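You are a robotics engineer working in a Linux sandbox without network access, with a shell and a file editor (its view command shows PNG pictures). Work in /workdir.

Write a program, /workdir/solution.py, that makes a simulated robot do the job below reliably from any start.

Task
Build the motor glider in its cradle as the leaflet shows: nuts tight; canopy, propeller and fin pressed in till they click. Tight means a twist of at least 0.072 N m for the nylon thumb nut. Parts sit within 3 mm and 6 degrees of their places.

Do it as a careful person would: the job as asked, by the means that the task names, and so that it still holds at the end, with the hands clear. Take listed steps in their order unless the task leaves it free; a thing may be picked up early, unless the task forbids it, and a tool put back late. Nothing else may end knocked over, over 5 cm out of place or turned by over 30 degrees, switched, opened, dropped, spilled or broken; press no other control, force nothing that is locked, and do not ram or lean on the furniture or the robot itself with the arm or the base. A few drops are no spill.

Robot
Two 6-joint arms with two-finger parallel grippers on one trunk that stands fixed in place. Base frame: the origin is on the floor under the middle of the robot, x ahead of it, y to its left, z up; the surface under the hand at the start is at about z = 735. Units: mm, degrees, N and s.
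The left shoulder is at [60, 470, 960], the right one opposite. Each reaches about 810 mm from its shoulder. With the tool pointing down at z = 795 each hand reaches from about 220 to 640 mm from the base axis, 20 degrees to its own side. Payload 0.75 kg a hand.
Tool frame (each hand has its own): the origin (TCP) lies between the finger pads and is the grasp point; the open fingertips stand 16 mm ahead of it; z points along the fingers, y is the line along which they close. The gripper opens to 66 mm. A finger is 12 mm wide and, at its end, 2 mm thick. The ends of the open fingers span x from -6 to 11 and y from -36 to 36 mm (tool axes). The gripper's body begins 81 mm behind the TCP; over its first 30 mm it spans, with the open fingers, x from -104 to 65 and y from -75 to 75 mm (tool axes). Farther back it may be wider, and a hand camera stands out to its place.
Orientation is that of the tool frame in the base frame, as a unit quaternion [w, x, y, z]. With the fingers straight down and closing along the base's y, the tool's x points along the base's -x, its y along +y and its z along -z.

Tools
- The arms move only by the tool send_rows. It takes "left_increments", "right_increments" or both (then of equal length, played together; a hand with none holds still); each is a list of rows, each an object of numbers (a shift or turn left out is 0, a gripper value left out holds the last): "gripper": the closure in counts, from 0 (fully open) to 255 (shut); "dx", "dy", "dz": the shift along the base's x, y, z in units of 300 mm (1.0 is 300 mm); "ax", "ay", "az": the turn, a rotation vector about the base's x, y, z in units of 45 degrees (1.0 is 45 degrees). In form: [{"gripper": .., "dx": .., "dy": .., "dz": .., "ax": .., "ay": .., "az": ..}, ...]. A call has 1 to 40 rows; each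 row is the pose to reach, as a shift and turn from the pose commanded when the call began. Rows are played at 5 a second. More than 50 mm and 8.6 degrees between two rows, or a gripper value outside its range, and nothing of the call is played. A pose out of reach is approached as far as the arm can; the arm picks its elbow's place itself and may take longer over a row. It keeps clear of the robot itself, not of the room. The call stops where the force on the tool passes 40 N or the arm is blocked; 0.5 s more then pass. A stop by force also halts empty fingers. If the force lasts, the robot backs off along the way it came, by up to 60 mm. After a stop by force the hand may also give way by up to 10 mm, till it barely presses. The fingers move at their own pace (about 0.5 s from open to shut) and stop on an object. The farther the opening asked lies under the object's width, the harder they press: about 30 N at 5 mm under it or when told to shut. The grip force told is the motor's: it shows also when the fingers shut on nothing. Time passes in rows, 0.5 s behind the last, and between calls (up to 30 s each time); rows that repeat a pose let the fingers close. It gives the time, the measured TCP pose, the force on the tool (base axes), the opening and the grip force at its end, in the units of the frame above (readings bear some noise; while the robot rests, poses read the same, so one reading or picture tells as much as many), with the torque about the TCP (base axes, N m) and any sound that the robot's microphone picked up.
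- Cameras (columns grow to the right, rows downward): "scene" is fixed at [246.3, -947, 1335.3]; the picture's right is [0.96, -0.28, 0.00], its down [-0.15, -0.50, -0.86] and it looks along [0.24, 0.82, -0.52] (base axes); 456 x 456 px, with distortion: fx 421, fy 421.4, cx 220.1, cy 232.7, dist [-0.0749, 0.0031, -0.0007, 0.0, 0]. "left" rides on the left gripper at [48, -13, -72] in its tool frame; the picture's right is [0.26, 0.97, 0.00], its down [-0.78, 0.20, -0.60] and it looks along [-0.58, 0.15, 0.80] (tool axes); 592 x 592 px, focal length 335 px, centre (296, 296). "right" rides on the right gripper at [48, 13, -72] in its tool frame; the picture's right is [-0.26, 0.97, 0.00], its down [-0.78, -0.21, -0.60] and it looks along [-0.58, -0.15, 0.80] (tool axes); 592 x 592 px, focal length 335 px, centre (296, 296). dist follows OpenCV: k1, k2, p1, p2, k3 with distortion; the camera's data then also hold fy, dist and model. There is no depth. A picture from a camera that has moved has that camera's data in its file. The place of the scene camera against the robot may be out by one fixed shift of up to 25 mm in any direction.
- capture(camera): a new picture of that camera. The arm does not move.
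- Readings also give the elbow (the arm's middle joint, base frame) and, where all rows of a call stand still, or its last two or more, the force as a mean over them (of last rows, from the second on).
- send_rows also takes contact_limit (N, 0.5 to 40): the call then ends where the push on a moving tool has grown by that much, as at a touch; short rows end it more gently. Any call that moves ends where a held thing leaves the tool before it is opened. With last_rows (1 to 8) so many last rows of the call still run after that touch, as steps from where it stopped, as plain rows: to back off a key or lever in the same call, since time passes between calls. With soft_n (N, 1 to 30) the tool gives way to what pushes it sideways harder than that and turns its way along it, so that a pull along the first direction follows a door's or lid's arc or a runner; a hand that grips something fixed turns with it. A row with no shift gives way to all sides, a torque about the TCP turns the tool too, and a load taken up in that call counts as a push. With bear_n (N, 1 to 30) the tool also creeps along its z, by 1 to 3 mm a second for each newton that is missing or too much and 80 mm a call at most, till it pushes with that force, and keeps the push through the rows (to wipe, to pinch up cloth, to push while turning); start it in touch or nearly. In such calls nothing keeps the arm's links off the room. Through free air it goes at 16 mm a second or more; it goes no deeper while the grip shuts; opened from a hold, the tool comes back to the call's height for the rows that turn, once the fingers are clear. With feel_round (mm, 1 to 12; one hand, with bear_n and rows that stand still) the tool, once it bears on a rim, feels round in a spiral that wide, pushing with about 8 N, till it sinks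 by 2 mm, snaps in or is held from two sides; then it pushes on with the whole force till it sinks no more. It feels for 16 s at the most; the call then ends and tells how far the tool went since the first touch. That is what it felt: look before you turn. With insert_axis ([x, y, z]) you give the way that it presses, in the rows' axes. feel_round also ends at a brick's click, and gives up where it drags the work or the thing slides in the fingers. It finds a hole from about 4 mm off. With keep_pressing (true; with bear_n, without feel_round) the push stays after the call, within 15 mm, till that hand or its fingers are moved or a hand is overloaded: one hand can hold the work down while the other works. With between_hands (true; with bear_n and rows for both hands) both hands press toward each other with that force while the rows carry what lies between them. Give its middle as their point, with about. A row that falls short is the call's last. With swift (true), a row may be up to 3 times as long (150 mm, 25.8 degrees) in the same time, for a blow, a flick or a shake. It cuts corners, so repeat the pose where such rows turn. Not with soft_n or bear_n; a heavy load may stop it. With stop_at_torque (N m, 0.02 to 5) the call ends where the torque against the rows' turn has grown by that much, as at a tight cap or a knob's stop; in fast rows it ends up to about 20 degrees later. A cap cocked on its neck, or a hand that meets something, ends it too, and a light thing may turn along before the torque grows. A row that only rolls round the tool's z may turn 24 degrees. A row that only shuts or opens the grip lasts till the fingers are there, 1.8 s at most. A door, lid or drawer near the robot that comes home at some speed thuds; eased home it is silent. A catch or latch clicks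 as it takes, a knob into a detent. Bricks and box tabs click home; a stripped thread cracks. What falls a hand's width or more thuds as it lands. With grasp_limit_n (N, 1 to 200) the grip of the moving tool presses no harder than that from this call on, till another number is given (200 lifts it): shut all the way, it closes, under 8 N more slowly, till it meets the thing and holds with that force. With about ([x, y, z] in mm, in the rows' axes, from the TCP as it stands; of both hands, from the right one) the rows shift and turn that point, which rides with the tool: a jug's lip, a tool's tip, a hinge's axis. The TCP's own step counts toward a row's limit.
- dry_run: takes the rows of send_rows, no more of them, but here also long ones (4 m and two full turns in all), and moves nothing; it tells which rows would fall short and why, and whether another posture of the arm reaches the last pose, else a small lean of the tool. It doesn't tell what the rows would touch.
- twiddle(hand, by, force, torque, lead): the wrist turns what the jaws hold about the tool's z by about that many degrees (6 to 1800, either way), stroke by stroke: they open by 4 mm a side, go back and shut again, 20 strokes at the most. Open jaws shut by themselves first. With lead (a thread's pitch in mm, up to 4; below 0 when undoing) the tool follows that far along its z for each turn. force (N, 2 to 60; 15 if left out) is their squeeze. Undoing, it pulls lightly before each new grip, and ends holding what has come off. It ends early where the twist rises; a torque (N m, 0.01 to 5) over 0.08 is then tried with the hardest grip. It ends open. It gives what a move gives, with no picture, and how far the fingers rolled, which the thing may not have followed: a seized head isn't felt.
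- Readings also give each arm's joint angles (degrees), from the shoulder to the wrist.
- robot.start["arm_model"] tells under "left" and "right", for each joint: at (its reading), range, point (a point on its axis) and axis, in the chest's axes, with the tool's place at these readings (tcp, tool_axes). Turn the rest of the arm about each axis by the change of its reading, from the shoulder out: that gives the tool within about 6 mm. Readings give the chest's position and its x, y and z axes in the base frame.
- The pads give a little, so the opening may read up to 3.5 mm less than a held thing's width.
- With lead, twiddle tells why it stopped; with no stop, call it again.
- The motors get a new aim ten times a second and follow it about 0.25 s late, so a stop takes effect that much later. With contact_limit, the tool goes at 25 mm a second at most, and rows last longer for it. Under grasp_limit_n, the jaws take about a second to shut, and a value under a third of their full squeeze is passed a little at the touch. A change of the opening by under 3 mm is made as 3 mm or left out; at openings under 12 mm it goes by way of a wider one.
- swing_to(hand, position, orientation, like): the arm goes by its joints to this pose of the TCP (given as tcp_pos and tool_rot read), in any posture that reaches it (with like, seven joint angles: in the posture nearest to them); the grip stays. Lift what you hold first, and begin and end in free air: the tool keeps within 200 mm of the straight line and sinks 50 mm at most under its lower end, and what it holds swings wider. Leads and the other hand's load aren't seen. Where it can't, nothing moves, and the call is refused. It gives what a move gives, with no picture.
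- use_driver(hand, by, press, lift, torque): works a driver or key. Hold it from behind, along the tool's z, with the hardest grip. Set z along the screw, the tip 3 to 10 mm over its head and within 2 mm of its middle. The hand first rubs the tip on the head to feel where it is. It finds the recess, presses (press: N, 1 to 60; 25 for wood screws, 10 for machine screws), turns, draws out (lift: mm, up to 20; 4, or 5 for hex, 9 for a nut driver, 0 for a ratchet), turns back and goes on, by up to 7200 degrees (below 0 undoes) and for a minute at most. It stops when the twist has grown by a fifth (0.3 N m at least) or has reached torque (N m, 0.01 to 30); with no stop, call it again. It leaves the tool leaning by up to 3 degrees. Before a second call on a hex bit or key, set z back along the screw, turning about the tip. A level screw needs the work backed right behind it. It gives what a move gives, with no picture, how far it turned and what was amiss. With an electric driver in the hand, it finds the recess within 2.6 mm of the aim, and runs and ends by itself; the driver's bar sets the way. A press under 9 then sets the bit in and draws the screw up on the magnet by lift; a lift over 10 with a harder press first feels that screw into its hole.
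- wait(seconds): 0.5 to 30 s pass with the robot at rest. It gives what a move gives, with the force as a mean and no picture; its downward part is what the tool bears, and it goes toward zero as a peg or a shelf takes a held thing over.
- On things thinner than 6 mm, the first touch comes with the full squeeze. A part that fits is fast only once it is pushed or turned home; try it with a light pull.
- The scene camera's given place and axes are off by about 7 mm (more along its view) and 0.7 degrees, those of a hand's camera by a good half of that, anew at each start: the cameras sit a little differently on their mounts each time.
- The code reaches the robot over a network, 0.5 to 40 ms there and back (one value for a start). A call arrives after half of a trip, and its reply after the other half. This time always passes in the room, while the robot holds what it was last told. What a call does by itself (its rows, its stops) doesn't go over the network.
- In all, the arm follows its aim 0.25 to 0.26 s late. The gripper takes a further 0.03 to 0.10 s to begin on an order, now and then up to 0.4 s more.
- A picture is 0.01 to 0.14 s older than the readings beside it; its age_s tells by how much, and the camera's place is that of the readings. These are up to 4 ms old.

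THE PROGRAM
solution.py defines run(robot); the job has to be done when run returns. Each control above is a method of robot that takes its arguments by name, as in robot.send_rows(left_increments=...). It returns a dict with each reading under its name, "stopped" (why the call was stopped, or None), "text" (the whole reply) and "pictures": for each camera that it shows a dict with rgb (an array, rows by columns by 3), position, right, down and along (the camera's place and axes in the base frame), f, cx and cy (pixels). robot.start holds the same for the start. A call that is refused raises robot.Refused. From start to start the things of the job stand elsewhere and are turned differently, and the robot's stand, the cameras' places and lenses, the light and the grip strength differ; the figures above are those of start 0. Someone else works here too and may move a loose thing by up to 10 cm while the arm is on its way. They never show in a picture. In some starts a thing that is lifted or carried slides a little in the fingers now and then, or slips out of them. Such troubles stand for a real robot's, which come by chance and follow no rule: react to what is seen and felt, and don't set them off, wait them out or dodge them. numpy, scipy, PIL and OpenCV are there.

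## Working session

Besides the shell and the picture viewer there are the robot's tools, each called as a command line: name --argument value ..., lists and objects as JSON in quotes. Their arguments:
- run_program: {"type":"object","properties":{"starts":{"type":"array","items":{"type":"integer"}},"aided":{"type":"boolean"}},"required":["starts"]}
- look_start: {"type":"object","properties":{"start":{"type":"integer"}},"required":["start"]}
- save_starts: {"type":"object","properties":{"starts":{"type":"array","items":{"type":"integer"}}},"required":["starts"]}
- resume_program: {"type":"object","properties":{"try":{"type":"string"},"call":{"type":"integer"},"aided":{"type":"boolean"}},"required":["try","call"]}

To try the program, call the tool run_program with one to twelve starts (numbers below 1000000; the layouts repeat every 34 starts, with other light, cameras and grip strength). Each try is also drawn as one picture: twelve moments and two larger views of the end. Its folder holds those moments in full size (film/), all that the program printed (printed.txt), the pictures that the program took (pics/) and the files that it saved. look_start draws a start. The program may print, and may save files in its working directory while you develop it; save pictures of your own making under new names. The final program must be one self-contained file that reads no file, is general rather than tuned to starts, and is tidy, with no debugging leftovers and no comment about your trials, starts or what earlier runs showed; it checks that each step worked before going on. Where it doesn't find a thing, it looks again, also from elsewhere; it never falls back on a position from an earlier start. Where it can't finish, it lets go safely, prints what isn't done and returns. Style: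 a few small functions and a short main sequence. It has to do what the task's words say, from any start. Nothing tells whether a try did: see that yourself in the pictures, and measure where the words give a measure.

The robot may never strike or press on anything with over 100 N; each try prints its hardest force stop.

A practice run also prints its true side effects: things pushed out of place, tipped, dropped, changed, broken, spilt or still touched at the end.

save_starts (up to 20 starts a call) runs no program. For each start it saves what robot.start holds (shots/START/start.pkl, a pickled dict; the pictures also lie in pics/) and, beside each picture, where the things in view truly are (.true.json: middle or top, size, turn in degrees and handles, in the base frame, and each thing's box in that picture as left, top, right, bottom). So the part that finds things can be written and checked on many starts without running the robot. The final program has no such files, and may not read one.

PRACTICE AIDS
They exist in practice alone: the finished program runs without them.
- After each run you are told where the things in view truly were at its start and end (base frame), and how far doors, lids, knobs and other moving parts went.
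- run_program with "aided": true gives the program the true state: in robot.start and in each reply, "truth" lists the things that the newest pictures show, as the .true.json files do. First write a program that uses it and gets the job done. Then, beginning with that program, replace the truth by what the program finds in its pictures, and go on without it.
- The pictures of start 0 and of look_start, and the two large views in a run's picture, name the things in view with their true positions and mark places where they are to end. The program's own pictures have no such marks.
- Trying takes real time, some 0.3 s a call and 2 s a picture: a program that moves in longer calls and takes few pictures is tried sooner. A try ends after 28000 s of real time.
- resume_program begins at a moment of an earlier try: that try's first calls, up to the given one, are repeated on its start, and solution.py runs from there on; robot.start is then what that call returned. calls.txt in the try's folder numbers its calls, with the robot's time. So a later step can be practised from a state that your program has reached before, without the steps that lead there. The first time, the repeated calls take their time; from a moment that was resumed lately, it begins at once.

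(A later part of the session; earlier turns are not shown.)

```bash
cd /workdir; cat src/a_geom.py src/b_model.py src/e_kit.py
```

```text
"""Builds the motor glider in its cradle.

All places are in the board's frame: the origin is the middle of the board's top, x points away from the robot, y toward
the glider's nose and z up. Units are mm, degrees and N. The hand cameras find their own place from the board's grid,
which calibrates each arm as it works; parts are measured by fitting their outlines to the pictures.
"""
import collections
import contextlib
import functools
import itertools
import re

import cv2
import numpy as np
from numpy.linalg import inv, norm
from scipy.spatial import ConvexHull
from scipy.spatial.transform import Rotation

X, Y, Z = np.eye(3)
HOOKS = []  #DEV
def note(*a): [h(*a) for h in HOOKS]  #DEV


class Trouble(Exception):
    """A step did not work out."""


# ---------------------------------------------------------------- geometry

def rot(vector):
    """Rotation matrix of a rotation vector in degrees."""
    return cv2.Rodrigues(np.radians(np.asarray(vector, float)))[0]


def rotvec(matrix):
    return np.degrees(cv2.Rodrigues(np.ascontiguousarray(matrix[:3, :3]))[0].ravel())


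def pose(place=(0, 0, 0), turn=(0, 0, 0)):
    """4 x 4 pose from a place and a rotation vector or matrix."""
    result = np.eye(4)
    result[:3, :3] = turn if np.ndim(turn) == 2 else rot(turn)
    result[:3, 3] = place
    return result


def apply(frame, points):
    return np.asarray(points, float) @ frame[:3, :3].T + frame[:3, 3]


def apply_all(frames, points):
    return points @ frames[:, :3, :3].transpose(0, 2, 1) + frames[:, None, :3, 3]


def moved(frame, step, about=None):
    """The frame shifted by step[:3] and turned by step[3:] (if given) about a point, both in the outer axes."""
    about = frame[:3, 3] if about is None else np.asarray(about, float)
    turn = rot(step[3:]) if len(step) > 3 else np.eye(3)
    return pose(about + step[:3] + turn @ (frame[:3, 3] - about), turn @ frame[:3, :3])


def poses(places, turns):
    """Many poses at once, from places and rotation vectors."""
    result = np.tile(np.eye(4), (len(turns), 1, 1))
    result[:, :3, :3], result[:, :3, 3] = Rotation.from_rotvec(turns, degrees=True).as_matrix(), places
    return result


def between(start, end, about=None):
    """The step with which moved() takes start to end."""
    about = start[:3, 3] if about is None else np.asarray(about, float)
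    change = end @ inv(start)
    return np.r_[apply(change, about) - about, rotvec(change)]


def unit(vectors):
    return vectors / np.maximum(norm(vectors, axis=-1, keepdims=True), 1e-12)


def heading(frame): return np.degrees(np.arctan2(frame[1, 0], frame[0, 0]))  #DEV
def angle(a, b):
    return np.degrees(np.arccos(np.clip(unit(a) @ unit(b), -1, 1)))


class Solid:
    """A convex body. Its tint tells how its colour stands out from what is round it (None: its outline isn't used)."""

    def __init__(self, points, tint=None):
        hull = ConvexHull(np.asarray(points, float))
        normals = hull.equations[:, :3]
        pairs = [(i, j) for i, row in enumerate(hull.neighbors) for j in row if j > i and normals[i] @ normals[j] < 0.999999]
        self.tint = tint
        self.points = hull.points[hull.vertices]
        self.faces = hull.points[hull.simplices]
        walls = np.c_[np.r_[np.eye(3), -np.eye(3)], np.r_[-hull.max_bound, hull.min_bound]]
        self.planes = np.unique(np.r_[hull.equations, walls].round(5), axis=0)
        self.ends = np.array([hull.points[np.intersect1d(*hull.simplices[list(pair)])] for pair in pairs])
        self.sides = normals[np.array(pairs)]
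        self.middle = (self.points.min(0) + self.points.max(0)) / 2
        self.radius = norm(self.points - self.middle, axis=1).max()

    def hit(self, eye, rays):
        """How far along each unit ray from the eye the body begins (inf where the ray misses it)."""
        result = np.full(len(rays), np.inf)
        near = norm(np.cross(rays, self.middle - eye), axis=1) < self.radius
        slope = rays[near] @ self.planes[:, :3].T + 1e-12
        reach = -(self.planes[:, :3] @ eye + self.planes[:, 3]) / slope
        enter, leave = np.where(slope < 0, reach, 0).max(1), np.where(slope > 0, reach, np.inf).min(1)
        result[near] = np.where(enter < leave, enter, np.inf)
        return result

    def distance(self, points):
        """A lower bound of each point's distance from the body, negative inside."""
        return (points @ self.planes[:, :3].T + self.planes[:, 3]).max(1)

    def outline(self, eye):
        """The edges that bound the body as seen from the eye, each running with the body on its left."""
        facing = np.einsum('ijk,ik->ij', self.sides, eye - self.ends[:, 0]) > 0
        ends = self.ends[facing[:, 0] != facing[:, 1]]
        left = np.cross(ends[:, 1] - ends[:, 0], self.points.mean(0) - ends[:, 0])
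        return np.where((np.sum(left * (eye - ends[:, 0]), 1) > 0)[:, None, None], ends, ends[:, ::-1])


class Mark:
    """A flat patch on a surface; its corners run anticlockwise as seen from outside.

    Where it is the top of a wall (1) or the mouth of a pocket (-1), only edges that hide their wall are used.
    """

    def __init__(self, corners, tint, sides=None, wall=0):
        corners = np.asarray(corners, float)
        self.corners, self.tint, self.sides, self.wall = corners, tint, sides, wall
        self.normal = unit(np.cross(corners, np.roll(corners, -1, 0)).sum(0))
        self.ends = np.stack([corners, np.roll(corners, -1, 0)], 1)[slice(None) if sides is None else list(sides)]

    def at(self, frame):
        return Mark(apply(frame, self.corners), self.tint, self.sides, self.wall)

    def outline(self, eye):
        sights, walls = unit(eye - self.ends.mean(1)), unit(np.cross(self.ends[:, 1] - self.ends[:, 0], self.normal))
        return self.ends[(sights @ self.normal > 0.15) & (self.wall * np.sum(sights * walls, 1) < 0.04)]


class Shape:
    """Solids and marks in one frame."""

    def __init__(self, solids, marks=()):
        self.solids, self.marks = list(solids), list(marks)
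        self.points = np.vstack([solid.points for solid in self.solids])
        self.low, self.high = self.points.min(0), self.points.max(0)
        self.middle = (self.low + self.high) / 2

    def at(self, frame):
        return Shape([Solid(apply(frame, solid.points), solid.tint) for solid in self.solids], [mark.at(frame) for mark in self.marks])

    def cloud(self, spacing):
        """Points all over the solids' surfaces."""
        patches = [self.points]
        for face in np.vstack([solid.faces for solid in self.solids]):
            count = int(norm(face - np.roll(face, 1, 0), axis=1).max() / spacing) + 1
            a, b = np.triu_indices(count + 1)
            patches.append(np.c_[a, b - a, count - b] @ face / count)
        points = np.vstack(patches)
        return np.r_[self.points, points[np.unique((points / spacing).round(), axis=0, return_index=True)[1]]]

    def scatter(self, density):
        """Points strewn evenly over the solids' surfaces, so many to the square millimetre, each followed by its normal."""
        faces, random = np.vstack([solid.faces for solid in self.solids]), np.random.default_rng(0)
        normals = np.cross(faces[:, 1] - faces[:, 0], faces[:, 2] - faces[:, 0])
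        areas = norm(normals, axis=1) / 2
        picks = random.choice(len(faces), int(areas.sum() * density), p=areas / areas.sum())
        return np.c_[np.einsum('ij,ijk->ik', random.dirichlet((1, 1, 1), len(picks)), faces[picks]), unit(normals[picks])]

    def distance(self, points, slack):
        """The least room between the shape and points with a slack round each; more than 25 mm is told as 25."""
        near = np.all((points > self.low - 30) & (points < self.high + 30), 1)
        points, slack = points[near], slack[near]
        return min((solid.distance(points) - slack).min(initial=25.0) for solid in self.solids) if near.any() else 25.0


def spread(*deviations):
    return np.diag(np.square(np.array(deviations, float)))


def turned(covariance, frame):
    """A covariance of steps along the frame's own axes, for steps along the outer ones."""
    axes = np.kron(np.eye(2), frame[:3, :3])
    return axes @ covariance @ axes.T


def corners(xs, ys, zs):
    return np.array(list(itertools.product(xs, ys, zs)), float)


def bevelled(length, width, height, bevel):
    """Corners of a box that stands on the origin, with its edges cut back."""
    half = np.array([length, width, height]) / 2
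    return np.vstack([corners(*[(-s, s) for s in half - bevel * (1 - axis)]) for axis in np.eye(3)]) + half * Z


def ring(radius, x, y, z, count=20):
    turns = np.arange(count) * 2 * np.pi / count
    return np.c_[x + radius * np.cos(turns), y + radius * np.sin(turns), np.full(count, z)]


def rectangle(x, y, z, size_x, size_y):
    return np.array([(-1, -1, 0), (1, -1, 0), (1, 1, 0), (-1, 1, 0)]) * (size_x / 2, size_y / 2, 0) + (x, y, z)


def mirrored(points, axis):
    points = np.asarray(points, float)
    return np.vstack([points, points * (1 - 2 * axis)])


def lathe(profile, count):
    """Points of a body turned about y, from (y, radius) pairs."""
    return np.vstack([ring(radius, 0, 0, y, count) for y, radius in profile])[:, [0, 2, 1]]


def oval(y, half_width, low, high, roundness, turns):
    """A cross-section between a box (roundness 0) and an ellipse (1), at the given angles."""
    sides = np.c_[np.cos(np.radians(turns)), np.sin(np.radians(turns))].round(9)
    across, up = (np.sign(sides) * np.abs(sides) ** roundness).T
    return np.c_[half_width * across, np.full(len(up), y), (high + low + (high - low) * up) / 2]
from a_geom import *  #DEV


# ---------------------------------------------------------------- the kit and the hand
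# Each part is drawn as it sits in the finished glider: y toward the nose, z up.

DARK, WHITE, PALE = (-0.33, -0.33, -0.33), (0.8, 0.3, -0.1), (1.0, 0.0, -0.6)
RED, YELLOW, BLUE, ORANGE = (1.0, -0.7, -0.5), (0.6, 0.4, -1.0), (0.9, -3.0, 1.9), (1.0, -0.2, -0.8)
BOARD_HALF, BOARD_THICKNESS = np.array([195.0, 450.0]), 12.0
GRID = (np.array([-172.27, -123.05, -73.89, -24.84, 24.79, 73.93, 123.11, 172.23]),
        np.array([-422.16, -372.39, -322.61, -272.72, -223.09, -174.15, -124.38, -74.62, -24.89,
                  24.98, 74.73, 124.45, 174.16, 223.79, 272.82, 322.55, 372.27, 422.07]))
DECK, STUDS = 64.0, (50.0, 6.0)
PINCH = np.array([4.2, 0.0, 14.6])


def cylinder(radius, y, low, high, tint=None, count=10):
    return Solid(np.r_[ring(radius, 0, y, low, count), ring(radius, 0, y, high, count)], tint)


def fuselage_shape():
    stations = [(170, 22, 38), (-20, 22.1, 38), (-142.4, 11.1, 44), (-207, 9.1, 46)]
    sections = [np.r_[corners((-w, w), [y], (DECK, keel + 8)), corners((8 - w, w - 8), [y], [keel])] for y, w, keel in stations]
    turns = np.arange(0, 360, 22.5)
    nose = np.r_[oval(170, 21.1, 37, 71.3, 0.35, turns), oval(185, 20.2, 37.2, 72.7, 0.8, turns), oval(200, 13.5, 42.5, 69.5, 1, turns)]
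    saddle = np.r_[corners((-22, 22), (76.6, -22), [DECK]), corners((-20, 20), (76.6, -5), [80])]
    solids = [Solid(np.r_[a, b]) for a, b in zip(sections, sections[1:])] + [Solid(nose, RED), Solid(saddle)]
    solids += [cylinder(2, y, 80, 100) for y in STUDS] + [cylinder(2, y, DECK, 68) for y in (-153, -199)]
    rear = [(side * w, y, DECK) for side in (-1, 1) for y, w, _ in stations[1:][::-side]]
    marks = [Mark(rectangle(0, 123.5, DECK, 44.1, 93), WHITE, (1, 3), 1), Mark(rear, WHITE, range(5), 1), Mark(rectangle(0, 160, DECK, 40, 20), WHITE, [2])]
    pockets = [(136, 17, 45), (96, 15, 23), (-39, 11.9, 22.9), (-71, 11.9, 22.9), (-176, 5.6, 26.8)]
    marks += [Mark(rectangle(0, y, DECK, width, length), DARK, wall=-1) for y, width, length in pockets]
    return Shape(solids, marks + [Mark(oval(200, 3.2, 52.8, 59.2, 1, -turns), (-1.0, 0.5, 0.5))])


def blocks(*ranges):
    return Shape([Solid(corners(*block)) for block in ranges])


def canopy_shape():
    arches = [(46, 20.7, 10.4), (33.3, 21.5, 18.9), (5.7, 21.5, 25.3), (-25.4, 21.5, 24.3), (-46, 21.2, 18)]
    return Shape([Solid(np.vstack([oval(y, w, -h, h, 0.75, np.arange(0, 181, 15)) for y, w, h in arches]), DARK)])


def propeller_shape():
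    blade = np.array([(x, 6.1 + side * sweep + skin, side * chord) for x, sweep, chord in ((12, -1.9, 3.8), (29, -1.7, 5.6), (53, -0.25, 2.2))
                      for side in (-1, 1) for skin in (-0.5, 0.5)])
    spinner = lathe([(0, 13), (16.3, 13), (24, 10.7), (30.1, 6.1), (33, 1.5)], 16)
    return Shape([Solid(spinner, WHITE), Solid(lathe([(0, 2), (-9, 2), (-12, 0.8)], 8)), Solid(blade, DARK), Solid(blade * (-1, 1, -1), DARK)])


def tailplane_shape():
    outline = mirrored([(12, 30.1), (79.7, 8.1), (85.9, -2.1), (85.9, -23.9), (77.5, -29)], X[:2])
    marks = [Mark(rectangle(0, 0, 5, 5.6, 26.8), DARK), Mark(rectangle(0, -8, 5, 124.2, 34), (0.0, 0.6, 0.4), (1, 3))]
    return Shape([Solid([(x, y, z) for x, y in outline for z in (0, 5)], PALE)], marks + [Mark(ring(2.25, 0, y, 5, 10), DARK) for y in (-23, 23)])


def fin_shape():
    outline = [(29.7, 16), (-5.4, 77.9), (-12.1, 83.7), (-29.8, 83.7), (-36, 77.6), (-31.9, 16)]
    return Shape([Solid([(x, y, z) for y, z in outline for x in (-2.5, 2.5)], RED), Solid(corners((-2.5, 2.5), (-13, 13), (0, 16)), RED)])


def wing_shape():
    half = np.array([(16, 40.1, 2.2), (16, 33.8, 7.5), (16, 16.6, 9.5), (16, -38.2, 1.2), (16, 32.3, 0),
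                     (218.7, 32.8, 15.5), (218.7, 28.5, 19.7), (218.7, 16.7, 21), (218.7, -21, 14.8), (218.7, 27.4, 14.9),
                     (231, 27.2, 16.8), (231, 15.7, 18.4), (231, -11.1, 14.6)])
    marks = [Mark(ring(2.4, 0, y, 9, 10), DARK) for y in (-22, 22)] + [Mark([(-7, 30, 9), (7, 30, 9), (0, 38, 9)], RED)]
    return Shape([Solid(corners((-16, 16), (-38, 40), (0, 9)), PALE), Solid(half, PALE), Solid(half * (-1, 1, 1), PALE)], marks)


def servo_shape():
    return Shape([Solid(bevelled(11, 22, 20, 1.3), BLUE), cylinder(4.5, -5, 20, 24), Solid(corners((-9, 9), (-7.2, -2.8), (24.3, 25.7)), WHITE)])


def nut_shape():
    body = np.vstack([ring(radius, 0, 0, z, 22)[:, [1, 0, 2]] for radius, z in ((6.7, 0), (7.75, 1), (7.75, 11), (6.7, 12))])
    return Shape([Solid(body, ORANGE)], [Mark(ring(2.2, 0, 0, z, 10)[::way], (-1.0, 0.0, 0.3)) for z, way in ((12, 1), (0, -1))])


GROUND = blocks(((-250, 500), (-800, 800), (-60, -BOARD_THICKNESS)), ((-195, 195), (-450, 450), (-BOARD_THICKNESS, 0)),
                ((-250, 500), (635, 900), (-60, 205)))
BEAM = blocks(((-100, 188), (-700, 700), (750, 837)))
STANDS = blocks(((-19, 49), (135, 155), (0, 56)), ((-19, 49), (-10, 10), (0, 56)), ((-5, 35), (-205, -185), (0, 46)),
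                ((-5, 35), (-220, -208), (0, 59)), ((-15, 19), (369, 389), (0, 10)), ((89, 111), (-400, -370), (0, 10)),
                ((-29, -21), (-301, -269), (0, 10)), ((61, 69), (-301, -269), (0, 10)), ((-142, -88), (-18, 18), (0, 12)))
FUSELAGE, WING = fuselage_shape(), wing_shape()
FUSELAGE_HOME, WING_HOME = pose((15, 0, 0)), pose((-114, 0, 12), (0, 0, 90))
FUSELAGE_COATS = dict(white=Shape(FUSELAGE.solids[:3] + FUSELAGE.solids[4:]).cloud(6), red=Shape(FUSELAGE.solids[3:4]).cloud(6),
                      dark=blocks(*[np.c_[mark.corners.min(0) + (2.5, 4, -1), mark.corners.max(0) - (2.5, 4, 0)]
                                    for mark in FUSELAGE.marks if mark.wall < 0]).cloud(4))
MAT = Mark(rectangle(0, 0, 0, 384, 894), (-1.0, -0.1, 0.9))
FINGER = (np.array([(-0.8, 0, 15), (-0.8, 1.6, 15), (9.2, 0, 14.3), (9.2, 1.6, 14.3),
                    (-19.1, 5, -36.9), (-19.1, 25.2, -36.9), (20, 5, -39.6), (20, 25.2, -39.6)]),
          np.r_[corners((-21, 19), (5, 26), [-33]), corners((-27, 25), (5, 27), (-41, -55)), corners((-22, 19), (6, 27), [-81])])
PALM = Shape(blocks(((-24, 24), (-75, 75), (-115, -81)), ((24, 50), (-24, 24), (-100, -86)), ((-106, -24), (-26, 26), (-150, -100)),
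                    ((-32, 32), (-36, 36), (-230, -115))).solids
             + [Solid([(x, y, z) for x, z in ((56, -72), (67, -83), (57, -95), (45, -84)) for y in (-26, 26)])])
FINGER_CLOUD, PALM_CLOUD = np.r_[Shape([Solid(FINGER[0])]).cloud(2.5), Shape([Solid(FINGER[1])]).cloud(6)], PALM.cloud(8)


def fingers(gap):
    return Shape([Solid((piece + gap / 2 * Y) * (1, side, 1), tint) for side in (-1, 1) for piece, tint in zip(FINGER, (DARK, None))])


@functools.lru_cache(64)
def hand_cloud(gap):
    """Points over the hand in the tool's frame, and the room that each needs beyond the fingertips'."""
    points = np.r_[mirrored(FINGER_CLOUD + gap / 2 * Y, Y), PALM_CLOUD]
    return points, np.clip(-points[:, 2] / 20, 0, 5)
from d_arm import *  #DEV


# ---------------------------------------------------------------- the parts and how to hold them

LEANS = range(-55, 56, 5)
SKEWS = list(itertools.product((0, -15, 15, -30, 30), (0, -12, 12)))
# Ranges of the logarithms of red to green, of green and of blue to green, each less that of the board's mat.
HUES = dict(yellow=((0.1, -1.2, -3), (0.72, 2, -0.72)), black=((0, -3, -0.4), (0.5, -0.45, 0.04)), blue=((-1, -3, 0.06), (0.25, 0.3, 1)),
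            smoke=((-0.2, -3, -0.09), (0.24, -0.55, 0.2)), red=((0.75, -2, -0.45), (2, 0, 0)), orange=((0.54, -1.2, -1.05), (1.15, 0.3, -0.44)),
            white=((0.15, -0.7, -0.45), (0.55, 2, -0.1)), dark=((-0.2, -3, -0.4), (0.5, -0.55, 0.2)))
# Each part's colour, and that of its tips beyond some distance from its middle.
COLOURS = dict(battery=['yellow'], receiver=['black'], servo=['blue'], canopy=['smoke'], fin=['red'], nut=['orange'],
               propeller=['white', 'dark', 13.5], tailplane=['white', 'red', 62], wing=['white', 'red', 172])


def has_hue(tones, colour):
    low, high = HUES[colour]
    ratios = tones - tones[..., 1:2] * (1, 0, 1)
    return np.all((ratios > low) & (ratios < high), -1)


def coats(shape, colour, tips=None, reach=np.inf):
    """Points on a part's surface, with their normals, by colour."""
    points = shape.scatter(0.1)
    out = np.abs(points[:, 0]) / reach
    return {'dark' if colour in ('black', 'smoke') else colour: points[out < 1.06], **({tips: points[out > 0.94]} if tips else {})}


def askew(tools, swing, tilt):
    """Tool poses swung about the upright and tilted sideways; a loose part lines up with the fingers as they shut."""
    result = pose(turn=swing * Z) @ tools @ moved(pose(), (0, 0, 0, tilt, 0, 0), PINCH)
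    result[..., :3, 3] += (tools - result)[..., :3, :] @ np.r_[PINCH, 1]
    return result


def pinches(point, axis, width, leans, cost=0.0):
    """Tool poses in a part's frame that close along an axis on a point, each with the width held and a cost."""
    result = []
    for lean, across in itertools.product(leans, (axis, -axis)):
        along = rot(lean * axis) @ (X if axis[2] else -Z)
        turn = np.c_[np.cross(across, along), across, along]
        result.append((pose(point - turn @ PINCH, turn), width, cost))
    return result


def top_pinches(point, axis, width, cost=0.0):
    """Grips on what a box shows above its pocket; the more the hand leans, the higher its tips have to be."""
    return [grip for lean in LEANS for grip in pinches(point + 3 * abs(np.sin(np.radians(lean))) * Z, axis, width, [lean], cost)]


def middle_pinches(size):
    return [grip for axis, width in zip((X, Y, Z), size) for grip in pinches(size[2] / 2 * Z, axis, width, range(0, 360, 15), 1)]


def box_pinches(size):
    return top_pinches(12.5 * Z, X, size[0]) + top_pinches(12.5 * Z, Y, size[1], 0.3) + middle_pinches(size)


def servo_pinches(horn):
    grips = top_pinches((0, 5, 13), X, 11) + top_pinches((0, 7.5, 13), X, 11, 0.5) + top_pinches(13.5 * Z, Y, 22) + middle_pinches((11, 22, 20))
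    return [(hold, width, cost) for hold, width, cost in grips if horn.distance(apply(hold, hand_cloud(width)[0])).min() > 2.5]


def rests(shape):
    """The poses in which a shape lies on a level top at the origin, the upright one first."""
    planes, result = ConvexHull(shape.points).equations, []
    heights = -(planes[:, :3] @ shape.middle + planes[:, 3])
    for down in (-Z, X, -X, Y, -Y, Z):
        best = np.argmin(heights + 1000 * (planes[:, :3] @ down < 0.95))
        axis = np.cross(planes[best, :3], -Z)
        turn = rot(angle(planes[best, :3], -Z) * (unit(axis) if norm(axis) > 1e-6 else Y))
        result.append(pose(heights[best] * Z - turn @ shape.middle, turn))
    return result


def spun(count, axis=Z, about=(0, 0, 0)):
    """The turns about an axis that leave a part looking the same."""
    return np.array([moved(pose(), np.r_[0, 0, 0, turn * axis], about) for turn in np.arange(count) * 360 / count])


class Part:
    """A piece of the kit. Its seat is in the fuselage's frame; it goes in against its way, and over its depth.

    After that it may have a thread to go down. Its crown is where a fingertip can press it home. Of its rests it can be
    put down on the steady ones. Foam gives under the fingers. Its twins are turns that make no difference, and its flips
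    those that only its label tells apart.
    """

    def __init__(self, name, shape, seat, depth, grips, crown=None, twins=spun(1), home=None, steady=(0, 1, 2), way=Z, thread=0,
                 flips=1, clicks=False, foam=False, drops=False):
        self.name, self.shape, self.seat, self.depth, self.way, self.thread, self.clicks = name, shape, pose(seat), depth, way, thread, clicks
        self.grips, self.widths, self.costs = map(np.array, zip(*grips))
        self.rests, self.cloud, self.twins, self.flips = rests(shape), shape.cloud(6), twins, spun(flips, X, shape.middle)
        self.steady = [self.rests[index] for index in steady]
        self.colour, self.coats = COLOURS[name][0], coats(shape, *COLOURS[name])
        self.vivid = self.colour in ('yellow', 'blue', 'orange')
        self.crown, self.home, self.foam, self.drops = crown, home, foam, drops
        self.frame, self.source, self.lost_at, self.grip, self.tries = home, home, None, 0, 0
        self.clicked = self.done = self.stuck = self.fast = self.upset = False

    def lose(self, place, upset=False):
        """Forgets where the part is; if it was upset, it may lie any way up."""
        self.frame, self.lost_at, self.upset, self.fast = None, place, self.upset or upset, False

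    def shun(self):
        """Makes the grip last tried, and those like it, less likely to be chosen again."""
        self.costs = self.costs + 2 * (np.einsum('ijk,jk->i', self.grips[:, :3, :3], self.grips[self.grip, :3, :3]) > 2.93)


def propeller_pinches():
    """Grips on its spinner; with the hand turned the second way, the camera sees the blades edge-on."""
    grips = pinches((0, 17, -1), X, 26, range(-55, -14, 5))
    return [(hold, width, 2.5 * (index % 2)) for index, (hold, width, _) in enumerate(grips)]


def tailplane_pinches():
    """Grips on its edges: deep ones beside the pins, and shallow ones for when it lies on something."""
    grips = [grip for point, cost in (((9, 0, -1.5), 0), ((-9, 0, -1.5), 0), (1.3 * Z, 1), (2.4 * Z, 2))
             for grip in pinches(np.array(point), Y, 59.3, range(-15, 16, 5), cost)]
    return grips + [grip for lean in range(-45, 46, 5) if abs(lean) > 15 for grip in pinches((1.3 + abs(lean) / 16) * Z, Y, 59.3, [lean], 3)]


def fin_pinches():
    """Grips on its faces and, for when it lies flat, on its edges."""
    grips, across = pinches((0, -3, 32), X, 5, LEANS), rot(16.7 * X) @ Y
    for side, lean in itertools.product((-1, 1), range(0, 56, 5)):
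        grips += pinches(((lean / 16 - 1.2) * -side, -13.2, 49.5), across, 43.5, [side * lean + 90 * (1 - side)], 3)
    return grips


def kit():
    """The parts in the leaflet's order."""
    battery, receiver, servo = Shape([Solid(bevelled(16, 44, 20, 1.5), YELLOW)]), Shape([Solid(bevelled(14, 22, 20, 1.5), DARK)]), servo_shape()
    parts = [Part('battery', battery, (0, 136, 54), 10, box_pinches((16, 44, 20)), 20 * Z, spun(2), flips=2),
             Part('receiver', receiver, (0, 96, 54), 10, box_pinches((14, 22, 20)), 20 * Z, spun(2), flips=4)]
    parts += [Part('servo', servo, (0, y, 54), 10, servo_pinches(servo.solids[2]), (0, -5, 25.7)) for y in (-39, -71)]
    grips = [grip for y, z in ((0, 6), (-18, 6), (16, 6), (-34, 6), (28, 5), (8, 11), (-25, 11))
             for grip in pinches((0, y, z), X, 42, LEANS, abs(y) / 12 + (z - 6) / 3)]
    parts.append(Part('canopy', canopy_shape(), (0, 123.3, DECK), 16, grips, (0, -5, 25.3), clicks=True))
    parts.append(Part('propeller', propeller_shape(), (0, 200, 56), 12, propeller_pinches(), None, spun(2, Y),
                      pose((2, 370, 21), 8.5 * Y), [0], way=Y, clicks=True))
    parts.append(Part('tailplane', tailplane_shape(), (0, -176, DECK), 4, tailplane_pinches(), (6, 0, 5), spun(2, Y, 2.5 * Z),
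                      pose((20, -285, 10)), [0], foam=True, drops=True))
    parts.append(Part('fin', fin_shape(), (0, -176, 53), 16, fin_pinches(), home=pose((100, -385, 0)), steady=(1, 2), clicks=True, foam=True))
    grips = [grip for lean in range(-10, 31, 5) for grip in pinches((0, -33, 3.4 + abs(lean - 9) / 14), X, 32, [lean])]
    parts.append(Part('wing', WING, (0, 28, 80), 20, grips, 9 * Z, home=WING_HOME, steady=[0], foam=True))
    grips = pinches(7.5 * Z, Y, 15.5, range(-135, 136, 5)) + pinches(6 * Z, Z, 12, range(0, 360, 15), 1)
    return parts + [Part('nut', nut_shape(), (0, y, 89), 7, grips, twins=spun(24), thread=4) for y in STUDS]
```

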